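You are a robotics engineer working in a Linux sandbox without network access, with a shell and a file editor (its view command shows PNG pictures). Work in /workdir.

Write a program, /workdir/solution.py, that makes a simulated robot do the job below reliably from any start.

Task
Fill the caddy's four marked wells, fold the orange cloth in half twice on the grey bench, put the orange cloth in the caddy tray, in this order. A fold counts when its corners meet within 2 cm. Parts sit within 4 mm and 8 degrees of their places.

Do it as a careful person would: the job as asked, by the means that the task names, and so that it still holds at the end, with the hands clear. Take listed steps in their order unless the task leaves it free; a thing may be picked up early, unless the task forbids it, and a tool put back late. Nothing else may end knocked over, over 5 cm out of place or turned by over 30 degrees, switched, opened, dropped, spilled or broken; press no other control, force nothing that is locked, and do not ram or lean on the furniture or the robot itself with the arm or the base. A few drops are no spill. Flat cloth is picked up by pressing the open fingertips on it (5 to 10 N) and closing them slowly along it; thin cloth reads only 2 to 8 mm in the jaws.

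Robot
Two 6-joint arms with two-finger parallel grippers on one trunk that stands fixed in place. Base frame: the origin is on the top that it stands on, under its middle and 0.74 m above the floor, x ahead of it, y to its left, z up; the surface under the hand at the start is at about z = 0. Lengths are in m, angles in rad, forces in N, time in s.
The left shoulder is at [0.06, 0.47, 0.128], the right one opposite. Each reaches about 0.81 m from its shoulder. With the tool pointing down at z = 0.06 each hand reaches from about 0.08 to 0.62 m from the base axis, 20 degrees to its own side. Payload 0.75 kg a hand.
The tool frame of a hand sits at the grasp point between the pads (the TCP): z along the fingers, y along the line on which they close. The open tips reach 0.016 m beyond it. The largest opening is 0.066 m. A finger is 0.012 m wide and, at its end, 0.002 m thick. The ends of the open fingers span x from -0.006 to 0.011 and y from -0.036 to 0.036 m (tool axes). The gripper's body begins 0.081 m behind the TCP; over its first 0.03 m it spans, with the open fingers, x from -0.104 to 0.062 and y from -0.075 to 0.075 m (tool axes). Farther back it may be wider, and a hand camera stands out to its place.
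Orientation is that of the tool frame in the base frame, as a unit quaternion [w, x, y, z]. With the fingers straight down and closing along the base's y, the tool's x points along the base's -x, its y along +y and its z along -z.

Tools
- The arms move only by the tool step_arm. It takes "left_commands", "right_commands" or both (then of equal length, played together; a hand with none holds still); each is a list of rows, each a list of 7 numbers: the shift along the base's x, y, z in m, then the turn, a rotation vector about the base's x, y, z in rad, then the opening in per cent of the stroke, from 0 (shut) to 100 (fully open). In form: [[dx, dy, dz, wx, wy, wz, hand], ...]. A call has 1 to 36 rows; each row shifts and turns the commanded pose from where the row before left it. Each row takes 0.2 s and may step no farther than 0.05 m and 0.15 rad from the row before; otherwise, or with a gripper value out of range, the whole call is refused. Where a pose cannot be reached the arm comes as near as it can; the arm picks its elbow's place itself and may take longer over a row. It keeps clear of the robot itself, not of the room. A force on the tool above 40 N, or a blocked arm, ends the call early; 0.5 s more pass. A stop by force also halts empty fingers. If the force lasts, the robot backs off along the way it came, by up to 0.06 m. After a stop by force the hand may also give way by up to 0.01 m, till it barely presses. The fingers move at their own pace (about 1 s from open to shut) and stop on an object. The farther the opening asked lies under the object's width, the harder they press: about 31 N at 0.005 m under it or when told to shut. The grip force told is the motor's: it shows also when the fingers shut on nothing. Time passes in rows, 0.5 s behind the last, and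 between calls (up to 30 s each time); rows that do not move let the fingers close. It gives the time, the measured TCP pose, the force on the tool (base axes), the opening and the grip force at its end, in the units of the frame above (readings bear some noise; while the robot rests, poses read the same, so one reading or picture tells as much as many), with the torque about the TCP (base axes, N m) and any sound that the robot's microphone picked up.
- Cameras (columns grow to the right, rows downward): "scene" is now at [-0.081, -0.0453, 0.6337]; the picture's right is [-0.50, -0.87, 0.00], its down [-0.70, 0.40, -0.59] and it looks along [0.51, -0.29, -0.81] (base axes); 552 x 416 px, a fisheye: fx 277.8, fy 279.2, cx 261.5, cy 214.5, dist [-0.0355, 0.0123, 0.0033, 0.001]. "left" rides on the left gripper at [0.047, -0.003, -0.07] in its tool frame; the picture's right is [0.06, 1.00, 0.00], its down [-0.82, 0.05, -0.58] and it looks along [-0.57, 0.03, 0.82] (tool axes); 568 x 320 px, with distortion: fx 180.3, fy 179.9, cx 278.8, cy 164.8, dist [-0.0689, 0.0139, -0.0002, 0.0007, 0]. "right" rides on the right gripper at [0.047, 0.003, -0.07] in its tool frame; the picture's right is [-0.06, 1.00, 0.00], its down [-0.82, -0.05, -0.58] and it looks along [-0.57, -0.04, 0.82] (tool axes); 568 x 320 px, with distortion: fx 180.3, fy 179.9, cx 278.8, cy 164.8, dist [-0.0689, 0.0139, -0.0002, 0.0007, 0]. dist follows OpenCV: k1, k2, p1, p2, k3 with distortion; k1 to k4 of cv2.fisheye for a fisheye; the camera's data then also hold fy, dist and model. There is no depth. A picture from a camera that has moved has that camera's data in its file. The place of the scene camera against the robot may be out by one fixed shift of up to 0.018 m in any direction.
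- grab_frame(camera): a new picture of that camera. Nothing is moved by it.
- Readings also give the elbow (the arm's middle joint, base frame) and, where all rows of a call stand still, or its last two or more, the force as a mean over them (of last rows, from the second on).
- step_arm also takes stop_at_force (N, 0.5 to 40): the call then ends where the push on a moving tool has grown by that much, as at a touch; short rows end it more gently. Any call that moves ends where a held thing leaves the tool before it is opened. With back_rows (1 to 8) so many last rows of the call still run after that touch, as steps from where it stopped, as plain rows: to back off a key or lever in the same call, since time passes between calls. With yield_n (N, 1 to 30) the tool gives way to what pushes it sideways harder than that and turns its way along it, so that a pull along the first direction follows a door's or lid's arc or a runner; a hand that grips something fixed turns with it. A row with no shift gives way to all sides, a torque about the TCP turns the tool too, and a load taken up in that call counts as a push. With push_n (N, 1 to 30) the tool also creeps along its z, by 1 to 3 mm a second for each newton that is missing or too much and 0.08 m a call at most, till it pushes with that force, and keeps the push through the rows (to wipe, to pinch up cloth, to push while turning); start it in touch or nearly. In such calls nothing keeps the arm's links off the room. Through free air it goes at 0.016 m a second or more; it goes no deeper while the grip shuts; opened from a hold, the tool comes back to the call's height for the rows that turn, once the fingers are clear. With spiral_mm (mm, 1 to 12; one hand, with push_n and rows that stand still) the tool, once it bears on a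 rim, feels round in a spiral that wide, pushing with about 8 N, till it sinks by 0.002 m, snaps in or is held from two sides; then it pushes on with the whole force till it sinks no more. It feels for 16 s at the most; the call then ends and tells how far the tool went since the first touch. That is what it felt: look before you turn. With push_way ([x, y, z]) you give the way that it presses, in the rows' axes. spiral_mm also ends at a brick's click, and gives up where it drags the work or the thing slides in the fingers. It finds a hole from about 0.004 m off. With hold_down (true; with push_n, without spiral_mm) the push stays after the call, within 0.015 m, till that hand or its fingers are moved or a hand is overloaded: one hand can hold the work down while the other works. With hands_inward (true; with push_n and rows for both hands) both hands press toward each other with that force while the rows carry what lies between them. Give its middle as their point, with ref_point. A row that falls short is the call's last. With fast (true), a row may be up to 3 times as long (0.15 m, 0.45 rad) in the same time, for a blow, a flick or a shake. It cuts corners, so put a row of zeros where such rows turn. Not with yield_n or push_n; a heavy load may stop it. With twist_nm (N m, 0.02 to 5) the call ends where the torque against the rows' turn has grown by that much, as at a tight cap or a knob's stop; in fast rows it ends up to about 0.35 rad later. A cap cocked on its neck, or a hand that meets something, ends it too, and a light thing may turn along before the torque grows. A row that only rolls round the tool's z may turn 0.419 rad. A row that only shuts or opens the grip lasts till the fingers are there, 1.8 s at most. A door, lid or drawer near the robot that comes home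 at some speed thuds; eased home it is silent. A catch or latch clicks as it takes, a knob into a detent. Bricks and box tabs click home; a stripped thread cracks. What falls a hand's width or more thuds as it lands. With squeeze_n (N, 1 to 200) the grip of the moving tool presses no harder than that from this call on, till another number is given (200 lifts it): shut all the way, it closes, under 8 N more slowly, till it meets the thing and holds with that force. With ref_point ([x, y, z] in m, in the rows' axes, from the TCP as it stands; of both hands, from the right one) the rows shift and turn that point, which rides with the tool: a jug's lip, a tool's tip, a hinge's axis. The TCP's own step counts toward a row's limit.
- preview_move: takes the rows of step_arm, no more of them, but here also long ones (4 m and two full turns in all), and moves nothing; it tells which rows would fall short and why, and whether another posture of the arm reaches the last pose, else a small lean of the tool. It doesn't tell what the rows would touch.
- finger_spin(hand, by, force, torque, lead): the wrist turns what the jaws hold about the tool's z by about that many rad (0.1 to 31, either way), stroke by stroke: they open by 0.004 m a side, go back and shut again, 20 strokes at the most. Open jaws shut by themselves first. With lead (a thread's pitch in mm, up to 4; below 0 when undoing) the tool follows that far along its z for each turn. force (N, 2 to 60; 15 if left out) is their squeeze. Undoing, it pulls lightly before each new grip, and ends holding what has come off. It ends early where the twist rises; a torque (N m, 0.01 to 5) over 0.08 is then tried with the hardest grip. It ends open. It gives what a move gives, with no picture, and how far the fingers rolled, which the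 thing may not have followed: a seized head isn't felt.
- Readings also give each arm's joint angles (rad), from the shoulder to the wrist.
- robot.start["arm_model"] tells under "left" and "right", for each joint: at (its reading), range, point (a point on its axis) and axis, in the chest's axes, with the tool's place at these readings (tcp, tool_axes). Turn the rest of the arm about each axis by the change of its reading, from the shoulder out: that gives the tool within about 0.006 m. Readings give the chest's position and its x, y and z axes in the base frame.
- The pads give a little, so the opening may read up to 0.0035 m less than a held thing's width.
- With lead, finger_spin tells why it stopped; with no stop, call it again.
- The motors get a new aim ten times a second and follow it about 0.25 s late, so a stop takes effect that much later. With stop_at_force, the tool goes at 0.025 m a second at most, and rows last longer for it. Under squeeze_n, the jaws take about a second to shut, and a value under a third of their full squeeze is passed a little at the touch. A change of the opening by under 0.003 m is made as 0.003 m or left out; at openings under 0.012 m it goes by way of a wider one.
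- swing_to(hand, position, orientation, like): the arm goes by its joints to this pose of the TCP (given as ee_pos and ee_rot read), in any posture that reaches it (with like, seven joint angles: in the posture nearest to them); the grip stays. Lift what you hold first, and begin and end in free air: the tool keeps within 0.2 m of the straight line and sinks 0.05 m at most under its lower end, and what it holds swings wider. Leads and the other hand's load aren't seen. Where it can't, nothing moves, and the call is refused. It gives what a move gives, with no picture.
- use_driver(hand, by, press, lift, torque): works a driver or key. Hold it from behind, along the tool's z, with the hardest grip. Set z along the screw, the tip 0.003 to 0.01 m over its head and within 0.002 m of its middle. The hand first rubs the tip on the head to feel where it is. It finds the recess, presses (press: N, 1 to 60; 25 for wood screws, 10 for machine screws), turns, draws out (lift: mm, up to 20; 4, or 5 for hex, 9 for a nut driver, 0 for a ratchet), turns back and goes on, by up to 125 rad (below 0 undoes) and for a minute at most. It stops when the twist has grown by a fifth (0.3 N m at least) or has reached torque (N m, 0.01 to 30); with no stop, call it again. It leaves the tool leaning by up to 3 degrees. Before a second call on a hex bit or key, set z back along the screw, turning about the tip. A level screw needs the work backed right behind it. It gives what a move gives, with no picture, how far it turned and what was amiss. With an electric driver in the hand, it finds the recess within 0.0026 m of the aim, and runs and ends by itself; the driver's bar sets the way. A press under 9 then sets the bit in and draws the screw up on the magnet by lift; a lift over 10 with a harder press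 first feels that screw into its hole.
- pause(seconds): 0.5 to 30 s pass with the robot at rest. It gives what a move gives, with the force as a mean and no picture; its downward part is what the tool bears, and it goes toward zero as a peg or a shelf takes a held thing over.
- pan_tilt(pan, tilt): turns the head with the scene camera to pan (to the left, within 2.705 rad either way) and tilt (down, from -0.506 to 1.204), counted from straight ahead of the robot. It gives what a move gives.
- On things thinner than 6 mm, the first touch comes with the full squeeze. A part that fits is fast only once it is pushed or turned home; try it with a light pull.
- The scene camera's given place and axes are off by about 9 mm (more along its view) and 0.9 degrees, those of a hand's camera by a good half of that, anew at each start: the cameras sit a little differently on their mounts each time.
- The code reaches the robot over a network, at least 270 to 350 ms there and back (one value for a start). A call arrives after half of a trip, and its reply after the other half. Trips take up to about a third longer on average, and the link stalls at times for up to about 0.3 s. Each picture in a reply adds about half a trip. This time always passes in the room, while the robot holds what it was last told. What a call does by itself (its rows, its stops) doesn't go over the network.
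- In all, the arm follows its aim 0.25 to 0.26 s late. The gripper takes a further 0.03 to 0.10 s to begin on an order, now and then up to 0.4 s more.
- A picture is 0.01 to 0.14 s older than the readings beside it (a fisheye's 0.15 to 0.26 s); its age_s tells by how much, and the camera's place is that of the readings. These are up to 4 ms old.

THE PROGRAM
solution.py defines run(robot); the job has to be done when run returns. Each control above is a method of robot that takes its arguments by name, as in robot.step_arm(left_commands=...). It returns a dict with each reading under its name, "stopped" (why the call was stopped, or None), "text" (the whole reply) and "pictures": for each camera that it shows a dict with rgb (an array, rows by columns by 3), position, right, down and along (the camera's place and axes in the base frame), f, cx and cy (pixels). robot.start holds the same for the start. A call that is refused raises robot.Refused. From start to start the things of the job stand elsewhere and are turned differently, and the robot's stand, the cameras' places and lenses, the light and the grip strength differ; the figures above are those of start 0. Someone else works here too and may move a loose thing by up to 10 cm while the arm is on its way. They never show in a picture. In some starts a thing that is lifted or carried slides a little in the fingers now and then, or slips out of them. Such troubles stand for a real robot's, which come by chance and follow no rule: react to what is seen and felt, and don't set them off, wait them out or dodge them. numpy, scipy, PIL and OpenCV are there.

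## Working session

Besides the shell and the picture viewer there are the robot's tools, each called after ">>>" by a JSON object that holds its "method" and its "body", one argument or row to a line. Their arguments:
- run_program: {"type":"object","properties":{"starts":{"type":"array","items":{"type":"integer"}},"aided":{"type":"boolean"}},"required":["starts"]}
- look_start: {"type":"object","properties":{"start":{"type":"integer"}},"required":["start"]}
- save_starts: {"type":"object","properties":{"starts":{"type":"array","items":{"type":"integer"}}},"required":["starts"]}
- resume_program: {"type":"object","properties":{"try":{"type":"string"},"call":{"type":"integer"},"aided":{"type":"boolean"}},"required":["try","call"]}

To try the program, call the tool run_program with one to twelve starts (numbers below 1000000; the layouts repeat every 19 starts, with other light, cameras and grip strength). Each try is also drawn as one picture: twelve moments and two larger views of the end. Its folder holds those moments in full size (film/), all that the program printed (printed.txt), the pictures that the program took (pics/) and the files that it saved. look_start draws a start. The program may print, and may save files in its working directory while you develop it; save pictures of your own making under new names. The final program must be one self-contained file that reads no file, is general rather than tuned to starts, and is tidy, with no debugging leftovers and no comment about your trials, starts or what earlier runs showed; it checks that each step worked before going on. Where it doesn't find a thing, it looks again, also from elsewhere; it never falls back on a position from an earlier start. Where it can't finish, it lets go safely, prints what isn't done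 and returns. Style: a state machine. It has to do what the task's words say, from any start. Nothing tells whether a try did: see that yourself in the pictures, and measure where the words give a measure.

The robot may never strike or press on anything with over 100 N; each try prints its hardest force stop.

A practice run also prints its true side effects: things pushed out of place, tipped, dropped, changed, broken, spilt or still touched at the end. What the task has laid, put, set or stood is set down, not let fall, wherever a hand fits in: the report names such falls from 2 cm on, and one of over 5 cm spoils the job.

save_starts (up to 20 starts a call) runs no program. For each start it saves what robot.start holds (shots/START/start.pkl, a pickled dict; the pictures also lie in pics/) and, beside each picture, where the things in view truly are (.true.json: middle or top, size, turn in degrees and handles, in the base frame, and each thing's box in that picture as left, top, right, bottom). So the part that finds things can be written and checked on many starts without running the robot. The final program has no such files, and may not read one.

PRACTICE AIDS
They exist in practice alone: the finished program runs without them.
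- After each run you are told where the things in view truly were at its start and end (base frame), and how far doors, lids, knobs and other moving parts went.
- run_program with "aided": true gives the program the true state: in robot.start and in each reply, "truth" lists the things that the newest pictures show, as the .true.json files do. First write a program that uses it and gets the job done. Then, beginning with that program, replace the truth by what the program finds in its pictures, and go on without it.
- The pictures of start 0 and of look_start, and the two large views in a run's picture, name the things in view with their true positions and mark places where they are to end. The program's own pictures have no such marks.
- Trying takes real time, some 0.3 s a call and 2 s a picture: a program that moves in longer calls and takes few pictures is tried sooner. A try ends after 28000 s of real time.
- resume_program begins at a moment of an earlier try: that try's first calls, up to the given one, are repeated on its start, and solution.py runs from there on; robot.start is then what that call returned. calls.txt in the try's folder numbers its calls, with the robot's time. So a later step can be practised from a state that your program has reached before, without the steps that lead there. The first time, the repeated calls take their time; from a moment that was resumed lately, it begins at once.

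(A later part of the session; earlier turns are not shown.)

View /workdir/tmp/a.png

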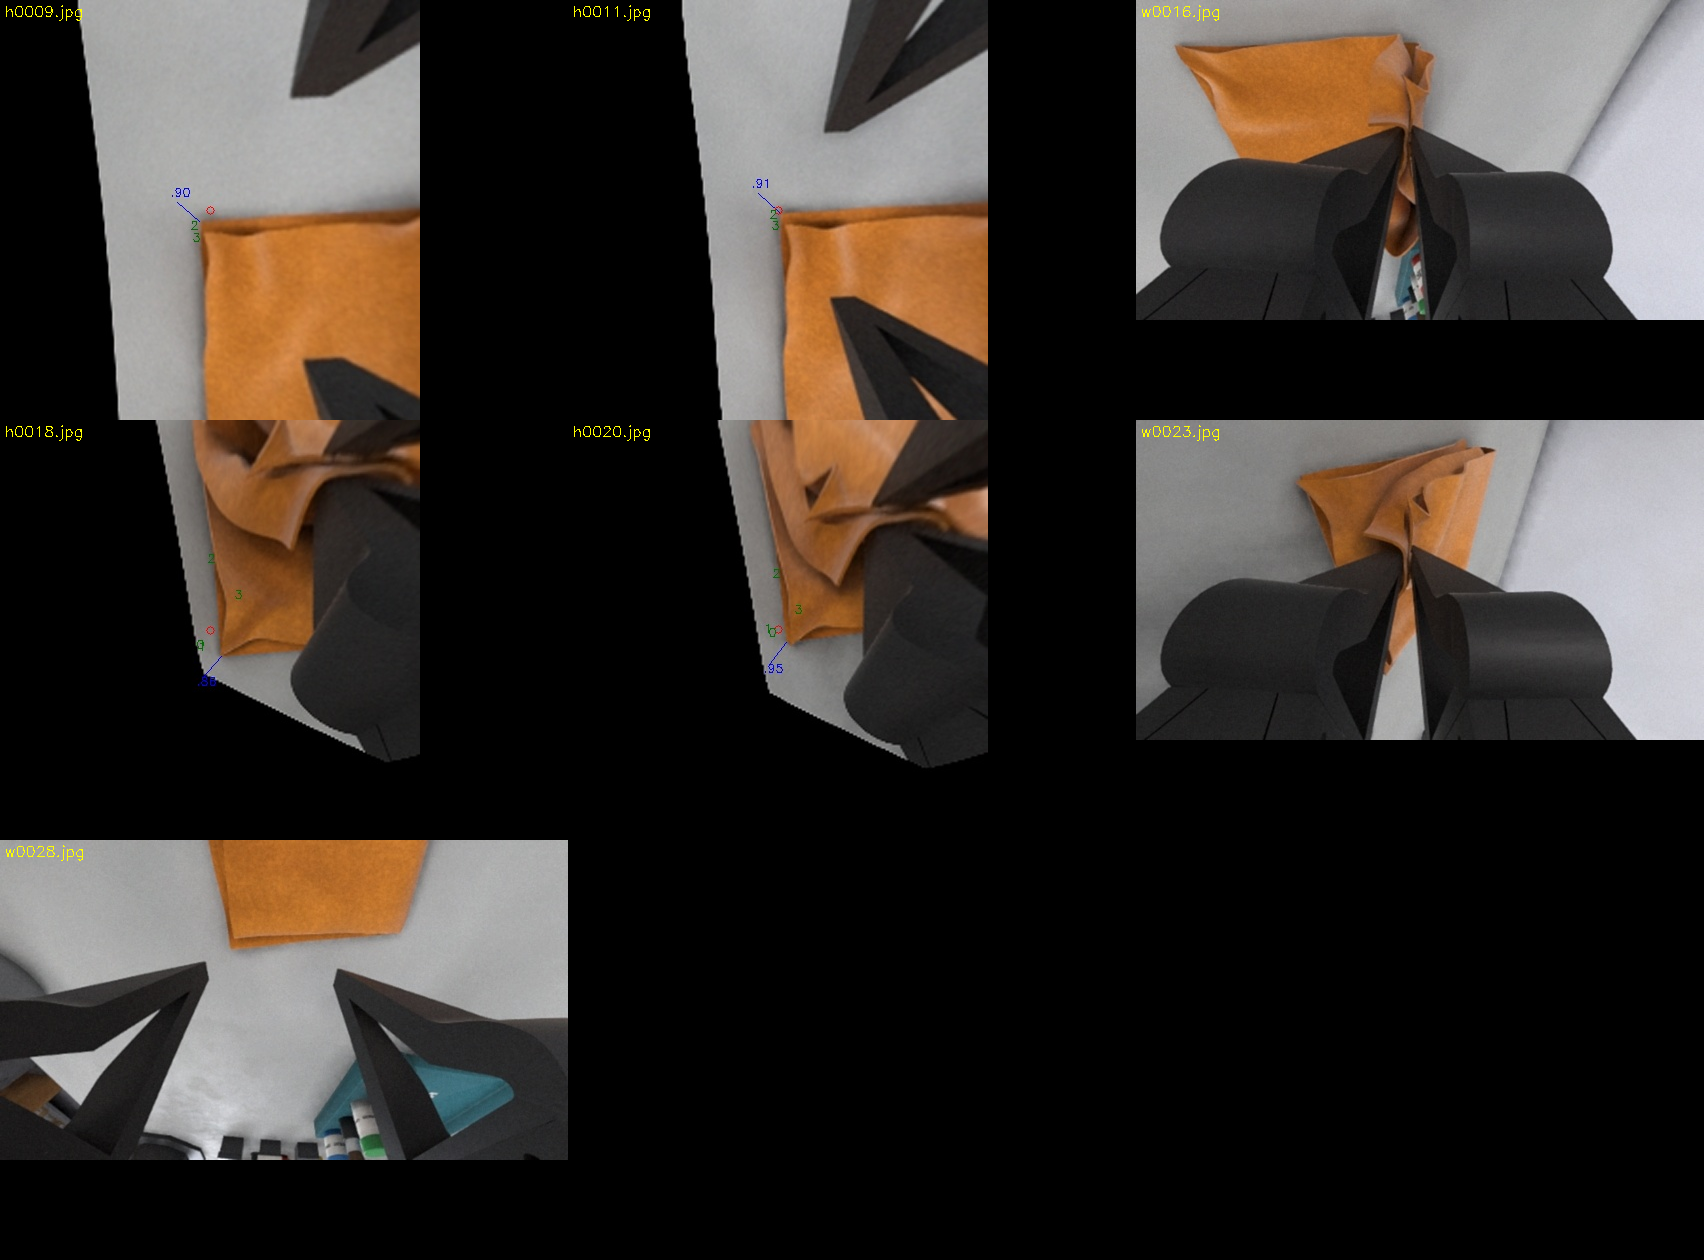

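```bash
cd /workdir; wc -l dev/p*.py; cat dev/p9_fold.py
```

```text
   230 dev/p1_base.py
   338 dev/p2_vision.py
   208 dev/p3_arms.py
    68 dev/p4_parts.py
   191 dev/p5_cloth.py
    46 dev/p7_dbg.py
   424 dev/p8_job.py
   527 dev/p9_fold.py
  2032 total
# ---------------------------------------------------------------- the cloth's part of the job

AHEAD, LEFT = way(0.0), way(np.pi / 2)
NEAR, MIDDLE, FAR = 0.15, 0.365, 0.62       # along the lane in which the cloth is worked
# Ways of the fingertips that hold the cloth, as distance from the lane's middle and height: to hang it up, to lay
# its lower half down, to come back over that half, and to lay all of it down.
HANG = ((-0.175, 0.31), (-0.175, 0.29))
TRAIL = ((-0.175, 0.27), (-0.115, 0.24), (-0.025, 0.215), (0.075, 0.125), (0.115, 0.11))
RETURN = ((0.075, 0.125), (0.03, 0.095), (0.005, 0.05))
SPREAD = ((0.175, 0.31), (0.175, 0.27), (0.055, 0.22), (-0.085, 0.07), (-0.122, 0.04), (-0.13, 0.015))
CLOSING = np.linspace(JAWS, 0.0, 9)[1:]     # the openings of a pinch, row by row
CLOTH_TRIES = 24

# The way of the hand that folds the strip: the share of its course, its height and the share of its pitch.
FLIP = ((0.15, 0.056, 0.0), (0.31, 0.088, 0.15), (0.52, 0.1, 0.4), (0.76, 0.085, 0.75), (0.89, 0.055, 1.0), (0.95, 0.03, 1.0))
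GATHER = 0.004                              # how far a pinch draws a corner in
SHORT, LOW = 0.026, 0.015                   # the fingertips let go that far short of the lower corners, and that low
UNROLL = 0.031                              # the same for the strip's end

Hold = namedtuple("Hold", "origin along span")      # both hands hold an edge; the cloth lay farther along the track
Flip = namedtuple("Flip", "origin along inset")     # the left hand holds the strip's end
Lead = namedtuple("Lead", "edge goal facing depth")     # to bring the edge of a folded cloth to a goal, facing a way


class Job(Wells):

    def __init__(self, robot):
        super().__init__(robot)
        self.tilts = {hand: [] for hand in HANDS}
        self.drift = np.zeros(3)        # where the hands find the cloth against where the scene camera has it
        self.lane = None
        self.outline = self.plans = self.lead = self.hold = self.flip = self.insets = self.targets = None
        self.way_back = None            # the state that lays the held cloth down again after a setback
        self.creases = []               # for each fold made, the way that its crease faces
        self.drags = []                 # from where to where corners have been dragged since the cloth was lifted

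    # ------------------------------------------------------------ seeing the cloth

    def see_cloth(self):
        """Takes the cloth's outline from the scene camera, and finds the strip of bench that has most room for it."""
        view = self.overview()
        self.map_clutter(view, but_cloth=True)
        view.free = ~np.any([part.cover(view, pose, 0.01) for part, pose in self.parts.items()], 0)
        view.origin = view.origin + self.drift
        self.outline = Outline(view, np.array([0.36, 0.12, 0.0]), 0.36, 0.002)
        show(self.outline, self.outline.corners(), name="s")  #D
        self.clutter[:, :2] += self.drift[:2]
        self.place_caddy(Caddy(self.caddy.origin + self.drift, self.caddy.axes))
        obstacles = self.obstacles()
        beside = obstacles[(obstacles[:, 0] > 0.15) & (obstacles[:, 0] < 0.54)]
        ys = np.arange(0.0, 0.17, 0.005)
        room = (np.abs(beside[:, 1] - ys[:, None]) - beside[:, 2]).min(1)
        self.lane = ys[np.argmax(np.minimum(room, 0.2) - 0.01 * ys)]
        log("lane", self.lane, room.max(), self.drift)  #D

    def see_corner(self, hand, corner, reach, merge=0.0):
        """The corner as a hand's camera shows it, within reach of where it was expected. Tips that near are merged."""
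        outline = Outline(self.arms.look(hand), corner.tip, 0.11, 0.001)
        found = outline.corners(0.035) if corner.score > VAGUE else [
            corner._replace(tip=point) for point in outline.points[outline.seen]]
        found = [c for c in found if np.linalg.norm(c.tip - corner.tip) < reach and c.inward @ corner.inward > 0.7]
        show(outline, found[:3], [corner.tip], "h")  #D
        if not found:
            raise Setback("the cloth's corner is not where it was")
        best = max(found, key=lambda c: c.score - np.linalg.norm(c.tip - corner.tip) / reach)
        return best._replace(tip=np.mean([c.tip for c in found if np.linalg.norm(c.tip - best.tip) <= merge], 0))

    def sight(self, plans):
        """Looks at each hand's corner from two heights. How the corner seems to shift tells how the hand truly leans."""
        arms, sighted = self.arms, {}
        self.reach_for({hand: (pinch_at(plan)[0] + 0.1 * plan.axes[:, 2] / plan.axes[2, 2], plan.axes)
                        for hand, plan in plans.items()}, STROKE)
        far = {hand: plan._replace(corner=self.see_corner(hand, plan.corner, 0.05)) for hand, plan in plans.items()}
        heights = {hand: arms.pose[hand][0][2] for hand in plans}
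        arms.move({hand: [(pinch_at(plan)[0] + 0.025 * UP, plan.axes)] for hand, plan in far.items()}, 0.025, 1.0)
        for hand, (cost, before, axes) in far.items():
            corner = self.see_corner(hand, before, 0.02)
            slope = (before.tip - corner.tip) / (heights[hand] - arms.pose[hand][0][2])
            across = axes[:, 1] @ turn(outward(hand, corner.tip) * UP)
            if min(before.score, corner.score) > 0.4 and np.linalg.norm(slope) < 0.15:
                self.tilts[hand].append((across, slope @ axes[:, 1]))
            tilt = self.tilt(hand, corner.tip, axes)
            log("corner", hand, round(before.score, 2), round(corner.score, 2), corner.tip, "off", (1000 * (corner.tip - plans[hand].corner.tip)).round(), "vis %.1f used %.1f" % (np.degrees(slope @ axes[:, 1]), np.degrees(tilt @ axes[:, 1])), "true", near_truth(corner.tip))  #D
            corner = corner._replace(tip=corner.tip - 0.025 * tilt)
            sighted[hand] = Pinch(cost, corner, turn(np.cross(tilt, UP)) @ axes)
        self.drift += 0.5 * np.mean([sighted[hand].corner.tip - plans[hand].corner.tip for hand in plans], 0)
        return sighted

    def tilt(self, hand, point, axes):
        """How a hand truly leans along the line of its jaws, from its sightings; later ones count more."""
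        rows = np.array([np.r_[across[:2], slope] for across, slope in self.tilts[hand]]).reshape(-1, 3)
        rows = np.vstack([rows * 0.7 ** np.arange(len(rows))[::-1, None], 0.15 * np.eye(2, 3)])
        across = axes[:, 1] @ turn(outward(hand, point) * UP)
        return np.linalg.lstsq(rows[:, :2], rows[:, 2], rcond=None)[0] @ across[:2] * axes[:, 1]

    def see_targets(self, guesses, reach):
        """Finds the corners of the lower half, for the held ones to meet; tells whether they were seen."""
        try:
            self.targets = {hand: self.see_corner(hand, guess._replace(score=1.0), reach, 0.026)
                            for hand, guess in guesses.items()}
        except Setback:
            log("LOWER unseen")  #D
            return False
        log("LOWER", [(round(c.score, 2), c.tip, near_truth(c.tip)) for c in self.targets.values()])  #D
        return True

    # ------------------------------------------------------------ handling the cloth

    def reach_for(self, goals, opening):
        """Takes each hand, its jaws that far open, to a pose over whatever stands between."""
        paths = {}
        for hand, goal in goals.items():
            self.arms.opening[hand] = opening
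            poses = route(hand, self.arms.pose[hand], goal, hand_points(STROKE), self.obstacles())
            paths[hand] = poses + poses[-1:] * (4 - len(poses))
        self.arms.move(paths, 0.045)

    def slide(self, paths, force):
        """Presses the fingertips on the cloth at each path's first pose and draws it along through the others."""
        arms = self.arms
        arms.move({hand: [(poses[0][0] + 0.009 * UP, poses[0][1])] for hand, poses in paths.items()}, 0.02, 1.0)
        arms.touch(paths, force)
        arms.move({hand: [(level(point, arms.aim[hand][0][2]), axes) for point, axes in poses[1:]]
                   for hand, poses in paths.items()}, 0.015, 0.0, push_n=force, push_way=[0, 0, -1])
        arms.aim.update({hand: arms.pose[hand] for hand in paths})
        arms.shift({hand: 0.08 * UP for hand in paths}, 0.03)

    def pinch(self, poses, advances):
        """Gathers the cloth between the fingertips, while each hand advances by so much."""
        arms = self.arms
        goals = {hand: tcp + 0.007 * UP for hand, (tcp, _) in poses.items()}
        arms.opening.update({hand: JAWS for hand in poses})
        arms.move({hand: [(goals[hand], axes)] for hand, (_, axes) in poses.items()}, 0.01, 1.0)
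        arms.settle(goals, np.zeros(3), np.array([0.003, 0.003, 0.006]))
        arms.touch(poses, 7)
        for hand in poses: log("touch", hand, (1000 * (arms.pose[hand][0] - poses[hand][0]) @ poses[hand][1]).round(1))  #D
        for _ in range(4):
            ramp = CLOSING[CLOSING < max(0.004, min(map(arms.gap, poses)) - 0.003)]
            try:
                arms.press({hand: ramp for hand in poses}, 7, shifts={
                    hand: np.tile(advance / len(CLOSING), (len(ramp), 1)) for hand, advance in advances.items()})
                break
            except Setback:
                pass
        for hand in poses: log("closed", hand, (1000 * (arms.pose[hand][0] - poses[hand][0]) @ poses[hand][1]).round(1), arms.gap(hand))  #D

    def pinch_edge(self):
        """Pinches both ends of the planned edge and peels it off the bench; gives the pinches and their spots."""
        arms, plans = self.arms, self.sight(self.plans)
        T("before")  #D
        self.pinch({hand: pinch_at(plan) for hand, plan in plans.items()},
                   {hand: JAWS / 2 * sweep_of(plan) for hand, plan in plans.items()})
        spots = {hand: level(arms.point(hand, TIP)) for hand in HANDS}
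        self.insets = {hand: (spots[hand] - plan.corner.tip) @ facing(plan.axes) - GATHER for hand, plan in plans.items()}
        arms.shift({hand: 0.035 * UP + 0.02 * sweep_of(plan) for hand, plan in plans.items()}, 0.015)
        T("peeled"); log("PINCH", round(1000 * np.linalg.norm(spots["left"] - spots["right"])), self.insets, [round(p.corner.score, 2) for p in plans.values()])  #D
        try:
            self.check_hold(HANDS)
        except Setback:
            arms.shift({hand: -0.016 * UP - 0.03 * sweep_of(plan) for hand, plan in plans.items()}, 0.01)
            self.let_go({hand: -sweep_of(plan) for hand, plan in plans.items()})
            raise
        return plans, spots["left"], spots["right"]

    def check_hold(self, hands):
        for hand in hands: log("HOLD", hand, self.arms.gap(hand), self.arms.squeeze(hand), near_truth(self.arms.point(hand, TIP)))  #D
        if not all(self.arms.gap(hand) > 0.0006 and self.arms.squeeze(hand) > 2.5 for hand in hands):
            raise Setback("the cloth is not in the fingers")

    def check_bare(self):
        """Looks whether a layer has stayed behind where the strip's end was taken up."""
        view, (origin, along, inset) = self.arms.look("left"), self.flip
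        snap(view, "w")  #D
        spots = view.project([origin + a * along + b * np.cross(along, UP)
                              for a, b in product(np.linspace(-0.035, 0.0, 8), np.linspace(0.0, inset, 9))])
        log("BARE", view.holds(view.mask("orange") & view.free, spots).mean(), view.holds(view.free, spots).mean())  #D
        if view.holds(view.mask("orange") & view.free, spots).mean() > 0.1:
            self.tries["layer"] += 1
            raise Setback("a layer of the cloth has stayed behind")

    def carry_edge(self, stations, step, **options):
        """Takes the edge that both hands hold along its track, through stations of distance and height."""
        origin, along, span = self.hold
        poses = [abreast(origin + distance * along + height * UP, along, span) for distance, height in stations]
        self.arms.move({hand: [pose[hand] for pose in poses] for hand in HANDS}, step, **options)

    def lower_edge(self, stations):
        """Takes the held edge through these stations and exactly to the last."""
        self.carry_edge(stations, 0.01, trust=1.0)
        self.arms.settle({hand: self.arms.aim[hand][0] for hand in HANDS}, np.zeros(3), np.array([0.002, 0.002, 0.003]))
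        T("down"); log("  tips", [self.arms.point(h, TIP) for h in HANDS], [self.arms.gap(h) for h in HANDS])  #D

    def let_go(self, outs):
        """Opens each pinch toward the cloth's edge, which unrolls from the fingers, and lifts the hands."""
        self.way_back = None
        self.arms.work_jaws({hand: np.linspace(0.01, JAWS, 6) for hand in outs},
                            {hand: np.tile(JAWS / 12 * out, (6, 1)) for hand, out in outs.items()})
        T("opened")  #D
        self.arms.shift({hand: 0.06 * UP for hand in outs}, 0.03)

    # ------------------------------------------------------------ deciding what the cloth needs

    def survey_cloth(self):
        self.tries["cloth"] += 1
        self.see_cloth()
        log("AREA", round(self.outline.area / SIDE ** 2, 2), len(self.creases), [(round(s.flaw), round(1000 * s.span)) for s in self.outline.sides()], [(round(float(e.flaw), 1), round(np.degrees(bearing(e.out)))) for e in self.outline.hems(9)[:2]]); T("survey")  #D
        while self.creases and not self.outline.is_folded(len(self.creases)):
            log("UNDONE")  #D
            self.creases.pop()
        if self.tries["cloth"] > CLOTH_TRIES:
            return None
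        return (self.judge_open, self.judge_strip, self.judge_square)[len(self.creases)]

    def judge_open(self):
        """A cloth that shows a whole side is taken up by it. Any other is dragged, or lifted by a part of a side."""
        dragged = len(self.drags) >= (1 if self.tries["lift"] else 3)
        for edge in self.outline.hems() + (self.outline.stretches()[:3] if dragged else []):
            self.plans = pinch_pair(edge, self.obstacles())
            if self.plans:
                log("PAIR", round(edge.flaw, 1), round(1000 * edge.span), round(np.degrees(bearing(edge.out))), [(round(p.cost, 1), round(np.degrees(bearing(facing(p.axes)))), round(np.degrees(lean_of(p.axes)))) for p in self.plans.values()])  #D
                return self.lift_cloth
        return self.drag_cloth

    def judge_strip(self):
        """The strip is folded toward the robot, with the first crease on the right."""
        sides, obstacles = self.outline.sides(), self.obstacles()
        end = max(sides, key=lambda side: side.out @ np.cross(UP, self.creases[0]))
        along = unit(sides[[side is end for side in sides].index(True) - 2].middle - end.middle)
        self.lead = Lead(end._replace(out=-along), None, AHEAD, SIDE)
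        log("ENDCOST", flip_cost(end.middle, along, obstacles), end.middle, along)  #D
< truncated lines 241-268 >
... cost = 2 * (1 - out) ** 2 - 5 * corner.score - 50 * min(gain, 0.15) - 4 * useful + 4 * repeats
            cost += 20 * (np.linalg.norm(goal - corner.tip) < (0.18 if far else 0.05))
            options.append((cost, corner, goal))
        _, corner, goal = min(options, key=first)
        self.drags.append(np.r_[corner.tip, goal])
        log("DRAG", round(corner.score, 2), corner.tip, goal)  #D
        plan = Pinch(0.0, corner, tool_axes(outward(hand, corner.tip)))
        try:
            plan = self.sight({hand: plan})[hand]
        except Setback:
            pass
        spot = plan.corner.tip + 0.018 * plan.corner.inward - plan.axes @ TIP
        arms.opening[hand] = 0.004
        arms.move({hand: [(spot + 0.05 * UP, plan.axes)]}, 0.02, 1.0, rest=4)
        self.slide({hand: [(spot, plan.axes), (goal, plan.axes)]}, 5)
        return self.survey_cloth

    def lift_cloth(self):
        """Takes the open cloth up by an edge and draws that taut. Only a whole side will do for the fold."""
        self.tries["lift"] += 1
        self.drags = []
        plans, left, right = self.pinch_edge()
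        span, most = np.linalg.norm(left - right), SIDE - sum(self.insets.values()) - 0.003
        score = min(plan.corner.score for plan in plans.values())
        ripples = 0.0 if score <= VAGUE or span < most - 0.06 else 0.03 if score > 0.3 else 0.012
        sense = np.sign(np.cross(sweep_of(plans["left"]), left - right)[2])
        self.raise_edge(Hold(level([MIDDLE, self.lane]), sense * AHEAD, min(span + ripples, most)),
                        (left + right) / 2 + 0.06 * sweep_of(plans["left"]))
        whole = ripples and span + ripples > most - 0.004 * self.tries["lift"]
        return self.lay_half if whole else self.spread_cloth

    def raise_edge(self, hold, place):
        """Brings the held edge over the lane, near a place."""
        self.hold, self.way_back, self.tries["lay"] = hold, self.spread_cloth, 0
        self.carry_edge([(np.clip((place - hold.origin) @ hold.along, -0.14, 0.1), 0.18)], 0.025)

    def spread_cloth(self):
        """Lays all of the hanging cloth down again."""
        come = (self.arms.point("left", TIP) - self.hold.origin) @ self.hold.along
        self.carry_edge([(come, 0.2), SPREAD[0]], 0.035, rest=6)
        self.carry_edge(SPREAD[1:-2], 0.02)
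        self.lower_edge(SPREAD[-2:])
        self.let_go({hand: -self.hold.along for hand in HANDS})
        return self.survey_cloth

    # ------------------------------------------------------------ folding

    def lay_half(self):
        """Lays the hanging cloth's lower half face down, and looks whether its corners have come to lie flat."""
        arms, along, guesses = self.arms, self.hold.along, {}
        self.tries["lay"] += 1
        self.carry_edge(HANG, 0.035, rest=6)
        self.check_hold(HANDS)
        T("hang")  #D
        self.carry_edge(TRAIL + RETURN, 0.02)
        T("short")  #D
        self.check_hold(HANDS)
        for hand in HANDS:
            tip, inside = level(arms.point(hand, TIP)), facing(arms.pose[hand][1])
            guesses[hand] = Corner(1.0, tip - 0.07 * along - self.insets[hand] * inside, unit(inside + along))
        return self.close_fold if self.see_targets(guesses, 0.06) and self.lies_flat() else self.lay_again

    def lies_flat(self):
        """Whether the lower corners are the ends of a whole side. Each new lift makes the cloth's edges rougher."""
        left, right = self.targets.values()
        return (abs(np.linalg.norm(left.tip - right.tip) - SIDE) < min(0.009 + 0.003 * self.tries["lift"], 0.025)
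                and min(left.score, right.score) > 0.35 / self.tries["lift"])

    def lay_again(self):
        self.carry_edge(RETURN[::-1], 0.03)
        return self.lay_half if self.tries["lay"] < 3 else self.spread_cloth

    def aim_fold(self):
        """The hold that lays the held corners on those of the lower half."""
        left, right = (corner.tip for corner in self.targets.values())
        across = unit(left - right)
        middle = (left + right + (self.insets["right"] - self.insets["left"]) * across) / 2
        return Hold(middle, np.cross(across, UP) * np.sign(self.hold.along[0]), self.hold.span)

    def close_fold(self):
        """Lowers the held corners onto the others, looking at these once more from close by, and lets go."""
        track, self.hold = self.hold, self.aim_fold()
        self.lower_edge([(SHORT + 0.014, 0.04), (SHORT + 0.004, LOW + 0.007)])
        if not self.see_targets(self.targets, 0.025):
            self.hold = track
            return self.lay_again
        self.hold = self.aim_fold()
        self.lower_edge([(SHORT, LOW)])
        self.let_go({hand: -self.hold.along for hand in HANDS})
        for h in HANDS: snap(self.arms.look(h), "w")  #D
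        self.creases.append(self.hold.along)
        T("FOLD1")  #D
        return self.survey_cloth

    def carry_end(self, stations):
        """Takes the strip's held end through stations on its way to the other end."""
        origin, along, _ = self.flip
        course = (SIDE - BITE - UNROLL) * along
        self.arms.move({"left": [flip_pose(origin + share * course + height * UP, along, pitch * PITCH)
                                 for share, height, pitch in stations]}, 0.02)

    def lift_strip(self):
        """Takes the strip up by both layers of its far end. The outer fingertip dips, to catch the lower layer."""
        arms, hand, end = self.arms, "left", self.lead.edge
        along, inside = -end.out, np.cross(end.out, UP)
        _, corner, axes = self.sight({hand: Pinch(0.0, end.right, flip_pose(end.middle, along)[1])})[hand]
        axes = turn(-(V["dip"] + 0.025 * self.tries["layer"]) * inside) @ axes
        T("before")  #D
        self.pinch({hand: (corner.tip + FLIP_INSET * inside + (BITE - JAWS / 2) * along - axes @ TIP, axes)},
                   {hand: JAWS / 2 * along})
        spot = level(arms.point(hand, TIP))
        self.flip, self.way_back = Flip(spot, along, (spot - corner.tip) @ inside), self.lay_strip
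        T("pinched"); log("PINCH", self.flip, (spot - corner.tip) @ along)  #D
        self.carry_end(FLIP[:3])
        T("up")  #D
        self.check_hold([hand])
        self.check_bare()
        return self.fold_strip

    def lay_strip(self):
        """Takes the strip's end back to where it lay."""
        self.carry_end(FLIP[1::-1] + ((0.0, 0.03, 0.0), (-0.04, LOW, 0.0)))
        self.let_go({"left": -self.flip.along})
        return self.survey_cloth

    def fold_strip(self):
        """Lowers the held end just short of the other end, and strokes it forward out of the fingers."""
        arms, hand, (origin, along, inset) = self.arms, "left", self.flip
        inside = np.cross(UP, along)
        self.carry_end(FLIP[3:])
        self.check_hold([hand])
        guess = Corner(1.0, origin + (SIDE - BITE) * along - inset * inside, unit(inside - along))
        for reach, height in ((0.05, 0.024), (0.02, 0.018)):
            guess = self.see_corner(hand, guess, reach, 0.026)
            log("LOWER", guess.score, guess.tip, near_truth(guess.tip))  #D
            goal = guess.tip - UNROLL * along + (inset + V["side"]) * inside + height * UP
            arms.move({hand: [flip_pose(goal, along, PITCH)]}, 0.01, 1.0)
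            arms.settle({hand: goal}, TIP, np.array([0.002, 0.002, 0.003]))
            T("down"); log("  tips", arms.point(hand, TIP), goal)  #D
        self.way_back = None
        snap(arms.look(hand), "w")  #D
        apart_up = np.sin(PITCH) * UP - np.cos(PITCH) * along
        arms.work_jaws({hand: [0.01, 0.02]}, {hand: np.tile(0.005 * apart_up, (2, 1))})
        T("opened")  #D
        arms.shift({hand: 0.06 * along - 0.006 * UP}, 0.01)
        T("wiped"); log("  tips", arms.point(hand, TIP))  #D
        arms.shift({hand: 0.08 * UP}, 0.03)
        self.creases.append(-along)
        T("FOLD2")  #D
        arms.opening[hand] = STROKE; arms.move({hand: [flip_pose(guess.tip - 0.06 * along + 0.13 * inside + 0.07 * UP, along)]}, 0.04, rest=3); snap(arms.look(hand), "w")  #D
        if V.get("stop"): return None  #D
        return self.survey_cloth

    # ------------------------------------------------------------ moving the folded cloth

    def course(self):
        """The places of the folded cloth's middle and the ways that its leading edge faces, from here to the goal."""
        edge, goal, facing_there, depth = self.lead
        angle, shares = np.clip(wrap(bearing(facing_there) - bearing(edge.out)), -1.9, 1.9), np.linspace(0, 1, 7)
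        begin, end = edge.middle - depth / 2 * edge.out, goal - depth / 2 * facing_there
        log("TURN", round(np.degrees(angle)), begin, end)  #D
        self.creases = [turn(angle * UP) @ crease for crease in self.creases]
        return begin + np.outer(shares ** 1.5, end - begin), np.array([turn(s * angle * UP) @ edge.out for s in shares])

    def press_path(self, hand, spots, outs):
        """The cost and poses of the best way for a hand to press on these spots, its jaws along these directions."""
        obstacles, options = self.obstacles(), []
        for flip, lean in product((np.pi / 2, -np.pi / 2), (0.0, 0.3, -0.3, 0.55, -0.55)):
            poses, costs = [], []
            for spot, out in zip(spots, outs):
                axes = tool_axes(bearing(out) + flip, lean)
                axes = turn(np.cross(self.tilt(hand, spot, axes), UP)) @ axes
                leant = within_reach(hand, spot - axes @ TIP, axes, 0.575)[1]
                poses.append((spot - leant @ TIP, leant))
                costs.append(min(room_cost(hand, *poses[-1], obstacles), 20) + 10 * np.linalg.norm(turn_between(axes, leant)))
            wraps = np.abs(np.diff([spin_of(hand, pose) for pose in poses])).max() > 3
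            options.append((max(costs) + np.mean(costs) + 2 * lean ** 2 + 50 * wraps, poses))
        return min(options, key=first)

    def shove(self, paths, opening, force):
        self.reach_for({hand: (poses[0][0] + 0.06 * UP, poses[0][1]) for hand, poses in paths.items()}, opening)
        self.slide(paths, force)

    def turn_strip(self):
        """Presses on the strip near both ends, and slides and turns it as a whole, keeping it taut."""
        (spots, outs), options = self.course(), []
        arms = np.linspace(0.092, 0.096, len(outs))[:, None] * outs
        for side in (1, -1):
            (left, right) = self.press_path("left", spots + side * arms, outs), self.press_path("right", spots - side * arms, outs)
            crossed = (side * outs[:, 1]).min() < -0.45 or not all(map(apart, left[1], right[1]))
            options.append((left[0] + right[0] + 50 * crossed, {"left": left[1], "right": right[1]}))
        log("  costs", [round(o[0], 1) for o in options])  #D
        self.shove(min(options, key=first)[1], 0.004, 6)
        return self.survey_cloth

    def turn_square(self):
        """Presses the open fingers on the middle of the folded cloth, and slides and turns it as a whole."""
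        spots, outs = self.course()
        cost, poses, hand = min(((*self.press_path(hand, spots, outs), hand) for hand in HANDS), key=first)
        log("  cost", hand, round(cost, 1))  #D
        self.shove({hand: poses}, STROKE, 8)
        return self.survey_cloth

    def carry_cloth(self):
        """Pinches the folded cloth's spine and draws it over the tray's wall."""
        arms, hand, edge, pull = self.arms, "right", self.lead.edge, self.lead.facing
        seen, error = self.caddy_seen, self.caddy_error
        if error:
            self.place_caddy(Caddy(level(seen.at(error.origin)), turn((seen.yaw + error.yaw) * UP)))
        tray, obstacles = level(self.caddy.at(Caddy.TRAY)), self.obstacles()
        middle, end = edge.middle, tray + V["end"] * pull
        cost, flip, lean = min((2 * lean ** 2 + sum(
            room_cost(hand, spot - axes @ TIP, axes, obstacles[obstacles[:, 3] > 0.03]) for spot in (middle, end)), flip, lean)
            for flip, lean in product((np.pi / 2, -np.pi / 2), (0.0, 0.2, -0.2, 0.4, -0.4, 0.6))
            for axes in [tool_axes(bearing(pull) + flip, lean)])
        log("CARRY", tray, pull, cost, flip, lean)  #D
        axes = tool_axes(bearing(edge.out) + flip, lean)
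        self.reach_for({hand: (middle + 0.08 * axes[:, 2] / axes[2, 2] - axes @ TIP, axes)}, STROKE)
        outline = Outline(arms.look(hand), middle, 0.16, 0.001)
        show(outline, outline.corners(), [middle], "h")  #D
        near = outline.points[outline.seen & (np.abs(np.cross(edge.out, outline.points - middle)[:, 2]) < 0.03)]
        middle = middle + ((near - middle) @ edge.out).max() * edge.out
        axes = turn(np.cross(self.tilt(hand, middle, axes), UP)) @ axes
        T("before")  #D
        self.pinch({hand: (middle - (V["bite"] - JAWS / 2) * edge.out - axes @ TIP, axes)}, {hand: -JAWS / 2 * edge.out})
        T("pinched"); snap(arms.look(hand), "w")  #D
        arms.shift({hand: 0.03 * UP}, 0.015)
        self.check_hold([hand])
        axes = turn(wrap(bearing(pull) - bearing(edge.out)) * UP) @ axes
        for point in (tray - 0.12 * pull + 0.042 * UP, tray - 0.03 * pull + 0.04 * UP, end + 0.025 * UP, end + 0.012 * UP):
            arms.move({hand: [(point - axes @ TIP, axes)]}, 0.012, 1.0)
            T("carry")  #D
        snap(arms.look(hand), "w")  #D
        arms.work_jaws({hand: np.linspace(0.01, 0.04, 4)}, {hand: np.tile(0.005 * pull, (4, 1))})
        arms.shift({hand: 0.12 * UP}, 0.03)
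        snap(arms.look(hand), "w")  #D
        self.park(); snap(arms.look("scene"), "v"); T("END"); log("TRAY", truth("caddy tray"), truth() and truth()["centre"], pull)  #D
        return None

    # ------------------------------------------------------------ setbacks

    def free_cloth(self):
        """Lays down whatever of the cloth is still held, and lets go."""
        arms, way_back, self.way_back = self.arms, self.way_back, None
        if way_back:
            return way_back
        shut = [hand for hand in HANDS if arms.opening[hand] == 0]
        if shut:
            arms.move({hand: [(level(arms.pose[hand][0], 0.04), arms.pose[hand][1])] for hand in shut}, 0.02)
            arms.grip({hand: 0.03 for hand in shut}, 3)
        arms.shift({hand: 0.06 * UP for hand in HANDS}, 0.03)
        return self.survey_cloth

    def run(self, state=None):
        state = state or self.survey
        began = time.time()  #D
        while state and self.tries["setback"] < 10:
            if time.time() - began > V.get("cap", 2300) and state == self.survey_cloth: break  #D
            log("== STATE", state.__name__, self.arms.reply["t"], self.move and self.move.part.name)  #D
            try:
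                state = state()
            except Setback as setback:
                log("SETBACK", setback)  #D
                self.tries["setback"] += 1
                state = self.free_cloth if self.tries["cloth"] else self.recover


def run(robot):
    robot = Spy(robot)  #D
    Job(robot).run()
```

```bash
cd /workdir; cat dev/p5_cloth.py
```

```text
# ---------------------------------------------------------------- the cloth

SIDE = 0.275                # length of the cloth's edges
INSET = 0.018               # an edge is pinched this far from its end
BITE = 0.035                # the length of cloth that a pinch gathers
JAWS = 0.06                 # the opening at which a pinch begins
FLIP_INSET = 0.04           # the strip's end is pinched this far from its open corners, which then stay free of kinks
PITCH = 0.9                 # how far the fingers point back when they let that end go
VAGUE = 0.05                # a corner with a score this low is no more than a point on an edge

Corner = namedtuple("Corner", "score tip inward")
Edge = namedtuple("Edge", "flaw left right middle span out")      # its corners as one sees them from outside
Pinch = namedtuple("Pinch", "cost corner axes")


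def fit_line(points):
    """The middle of the points, their direction from the first to the last, and how far they stray from it."""
    middle = points.mean(0)
    _, spread, axes = np.linalg.svd(points - middle, full_matrices=False)
    return middle, axes[0] * np.sign(axes[0] @ (points[-1] - points[0])), spread[1] / np.sqrt(len(points))


def crossing(a, along_a, b, along_b):
    return a + along_a * np.cross(b - a, along_b)[2] / (np.cross(along_a, along_b)[2] + 1e-12)


class Outline:
    """The cloth's outline on the bench as one picture shows it, counter-clockwise in even steps."""

    STEP = 0.002

    def __init__(self, view, middle, half, cell):
        self.plan = plan = Plan(middle, half, cell, 0.002)
        orange = np.uint8(plan.lay(view, view.mask("orange", 1.2) & view.free) > 0.5)
        contours = cv2.findContours(orange, cv2.RETR_EXTERNAL, cv2.CHAIN_APPROX_NONE)[0]
        contour = max(contours, key=cv2.contourArea, default=np.zeros((1, 1, 2), np.int32))
        self.area = cv2.contourArea(contour) * cell ** 2
        if self.area < 3e-4:
            raise Setback("the cloth is not in sight")
        points = gaussian_filter1d(plan.place(contour[::-1, 0]), 1.0, axis=0, mode="wrap")
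        length = np.r_[0, np.cumsum(np.linalg.norm(np.diff(points, axis=0), axis=1))]
        steps = np.arange(0, length[-1], self.STEP)
        self.points = np.c_[np.interp(steps, length, points[:, 0]), np.interp(steps, length, points[:, 1]), 0 * steps]
        clear = cv2.erode(np.uint8(view.free), np.ones((7, 7), np.uint8), borderValue=0)
        self.seen = view.holds(clear, view.project(self.points))
        self.seen &= np.abs(self.points - middle)[:, :2].max(1) < half - 3 * cell
        self.middle = level(plan.place(np.argwhere(plan.fill(self.points))[:, ::-1].mean(0)))
        self.view = view  #D

    def arm(self, index, side, length):
        """The outline that leads off a point to one side, as far as it is seen."""
        indices = (index + side * np.arange(2, int(length / self.STEP))) % len(self.points)
        return self.points[indices[np.cumprod(self.seen[indices]) > 0]]

    def corners(self, length=0.045):
        """The outline's tips, in its order; the score is near 1 for a sharp right angle between straight edges."""
        ahead, behind = (unit(np.roll(self.points, shift, axis=0) - self.points) for shift in (-7, 7))
        bend = np.arctan2(np.cross(-behind, ahead)[:, 2], (-behind * ahead).sum(1))
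        corners = []
        for index in np.flatnonzero((bend > 0.6) & (bend == maximum_filter1d(bend, 13, mode="wrap")) & self.seen):
            arms = [self.arm(index, side, length) for side in (1, -1)]
            if min(map(len, arms)) < 6:
                continue
            (a, along_a, stray_a), (b, along_b, stray_b) = map(fit_line, arms)
            tip, angle = crossing(a, along_a, b, along_b), np.arccos(np.clip(along_a @ along_b, -1, 1))
            blunt = np.linalg.norm(tip - self.points[index])
            flaws = np.array([(angle - 1.53) / 0.3, stray_a / 0.002, stray_b / 0.002, blunt / 0.007])
            tip = tip if blunt < 0.006 else self.points[index]
            corners.append(Corner(1 / (1 + flaws @ flaws), tip, unit(along_a + along_b)))
        return corners

    def edge(self, left, right):
        """The outline from one corner to another; the flaw is near 0 for a straight edge between square corners."""
        start, end = (np.linalg.norm(self.points - corner.tip, axis=1).argmin() for corner in (left, right))
        points = np.roll(self.points, -start, axis=0)[:(end - start) % len(self.points) + 1]
        along = unit(right.tip - left.tip)
        out = np.cross(along, UP)
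        bow = np.abs((points - left.tip) @ out).max()
        slants = np.arccos(np.clip([along @ left.inward, -along @ right.inward], -1, 1))
        flaw = (bow / 0.015) ** 2 + (((slants - 0.75) / 0.25) ** 2).sum() + 0.3 * (1 / left.score + 1 / right.score - 2)
        return Edge(flaw, left, right, (left.tip + right.tip) / 2, np.linalg.norm(right.tip - left.tip), out)

    def hems(self, limit=3.5):
        """The edges that seem to be a whole side of the cloth, best first. Ripples shorten an opened cloth's sides."""
        edges = [self.edge(*pair) for pair in permutations(self.corners(), 2)]
        slack = 0.03 if self.area > 0.75 * SIDE ** 2 else 0.018
        edges = [edge._replace(flaw=edge.flaw + max((edge.span - SIDE) / 0.015, (SIDE - edge.span) / slack) ** 2)
                 for edge in edges]
        return sorted((edge for edge in edges if edge.flaw < limit), key=first)

    def stretches(self):
        """The straight parts of the outline that begin at a corner; long ones from good corners first."""
        edges = []
        for corner, side in product(self.corners(), (1, -1)):
            points = self.arm(np.linalg.norm(self.points - corner.tip, axis=1).argmin(), side, 0.25)
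            while len(points) * self.STEP > 0.14 and fit_line(points)[2] > 0.004:
                points = points[:-3]
            if len(points) * self.STEP > 0.14:
                along = fit_line(points)[1]
                edge = self.edge(*(corner, Corner(VAGUE, points[-1], unit(side * np.cross(UP, along) - along)))[::side])
                edges.append(edge._replace(flaw=-corner.score - 3 * edge.span))
        return sorted(edges, key=first)

    def is_folded(self, times):
        """Whether the outline is that of the cloth folded in half once, or twice."""
        spans = np.sort([side.span for side in self.sides()])
        sizes = SIDE / np.array([2, 2, times, times])
        return (len(spans) == 4 and np.abs(spans / sizes - 1).max() < 0.3
                and abs(self.area / (sizes[0] * sizes[3]) - 1.02) < 0.24)

    def sides(self):
        """The edges of the largest figure with four of the corners, or none."""
        figures = combinations(self.corners(), 4)
        best = max(figures, key=lambda c: np.cross(c[2].tip - c[0].tip, c[3].tip - c[1].tip)[2], default=())
        return [self.edge(*pair) for pair in zip(best, best[1:] + best[:1])]


def facing(axes):
    """The way that a hand's camera faces."""
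    return unit(np.cross(axes[:, 1], UP))


def sweep_of(plan):
    """The way into the cloth along the line of the jaws."""
    jaws = unit(level(plan.axes[:, 1]))
    return jaws * np.sign(jaws @ plan.corner.inward)


def pinch_at(plan, bite=BITE):
    """The pose with one fingertip on the cloth beside the corner and the other on the bench beyond the edge.

    A leaning finger stands on one end of its tip."""
    toe = TIP + [np.clip(-0.025 * plan.axes[2, 0], -0.005, 0.005), 0, 0]
    return plan.corner.tip + INSET * facing(plan.axes) + (bite - JAWS / 2) * sweep_of(plan) - plan.axes @ toe, plan.axes


def lean_for(span):
    """How far the hands lean apart so that their bodies keep clear of each other, with the fingertips that near."""
    return np.interp(span, (0.09, 0.15, 0.22), (0.62, 0.42, 0.12))


def room_cost(hand, tcp, axes, obstacles):
    """Lower for more room round the open hand and a more natural posture; infinite where it cannot be done."""
    if not (reachable(hand, tcp, axes, 0.58) and reachable(hand, tcp + 0.03 * UP, axes)):
        return np.inf
    near = np.vstack([obstacles[np.linalg.norm(obstacles[:, :2] - tcp[:2], axis=1) < 0.22], POLE])
    room = clearance(tcp + hand_points(STROKE) @ axes.T, near)
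    return 0.3 * spin_of(hand, (tcp, axes)) ** 2 + max(0.0, 0.02 - room) ** 2 / 1e-4 if room > 0.003 else np.inf


def pinches(hand, corner, other, obstacles):
    """The ways to pinch an edge at one end, facing the other, with both fingertips on the bench."""
    plans = []
    for skew, lean in product((0.0, 0.25, -0.25), (0.0, 0.15, -0.15, 0.3, -0.3, 0.45, 0.6)):
        plan = Pinch(0.0, corner, tool_axes(bearing(other.tip - corner.tip) + skew, lean))
        cost = 16 * skew ** 2 + 3 * (lean - 0.1) ** 2 + room_cost(hand, *pinch_at(plan), obstacles)
        plans.append(plan._replace(cost=cost))
    return plans


def pinch_pair(edge, obstacles):
    """Pinches for both hands at an edge's ends, or None."""
    pairs = [(left.cost + right.cost, left, right) for a, b in ((edge.left, edge.right), (edge.right, edge.left))
             if unit(a.tip - b.tip)[1] > -0.15
             for left, right in product(pinches("left", a, b, obstacles), pinches("right", b, a, obstacles))]
    for cost, *plans in sorted(pairs, key=first):
        if cost < 6 and apart(*map(pinch_at, plans)):
            return dict(zip(HANDS, plans))
    return None


def abreast(middle, along, span):
    """The poses of both hands that hold an edge across a direction, their fingertips that far apart."""
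    left, poses = np.cross(UP, along) * np.sign(along[0]), {}
    for hand, outside in zip(HANDS, (left, -left)):
        axes = tool_axes(bearing(-outside), lean_for(span))
        poses[hand] = (middle + span / 2 * outside - axes @ TIP, axes)
    return poses


def flip_pose(point, along, pitch=0.0):
    """The pose of the hand that takes the strip's end along a direction, its fingers pitched back by so much."""
    axes = turn(pitch * np.cross(UP, along)) @ tool_axes(bearing(along) + np.pi / 2)
    return point - axes @ TIP, axes


def flip_cost(end, along, obstacles):
    """The cost of folding the strip over from the end that has its middle there."""
    grip = end + (FLIP_INSET - SIDE / 4) * np.cross(UP, along)
    return sum(room_cost("left", *flip_pose(grip + distance * along + height * UP, along, pitch), obstacles)
               for distance, height, pitch in ((0.005, 0.0, 0.0), (SIDE + 0.03, 0.035, PITCH)))
```

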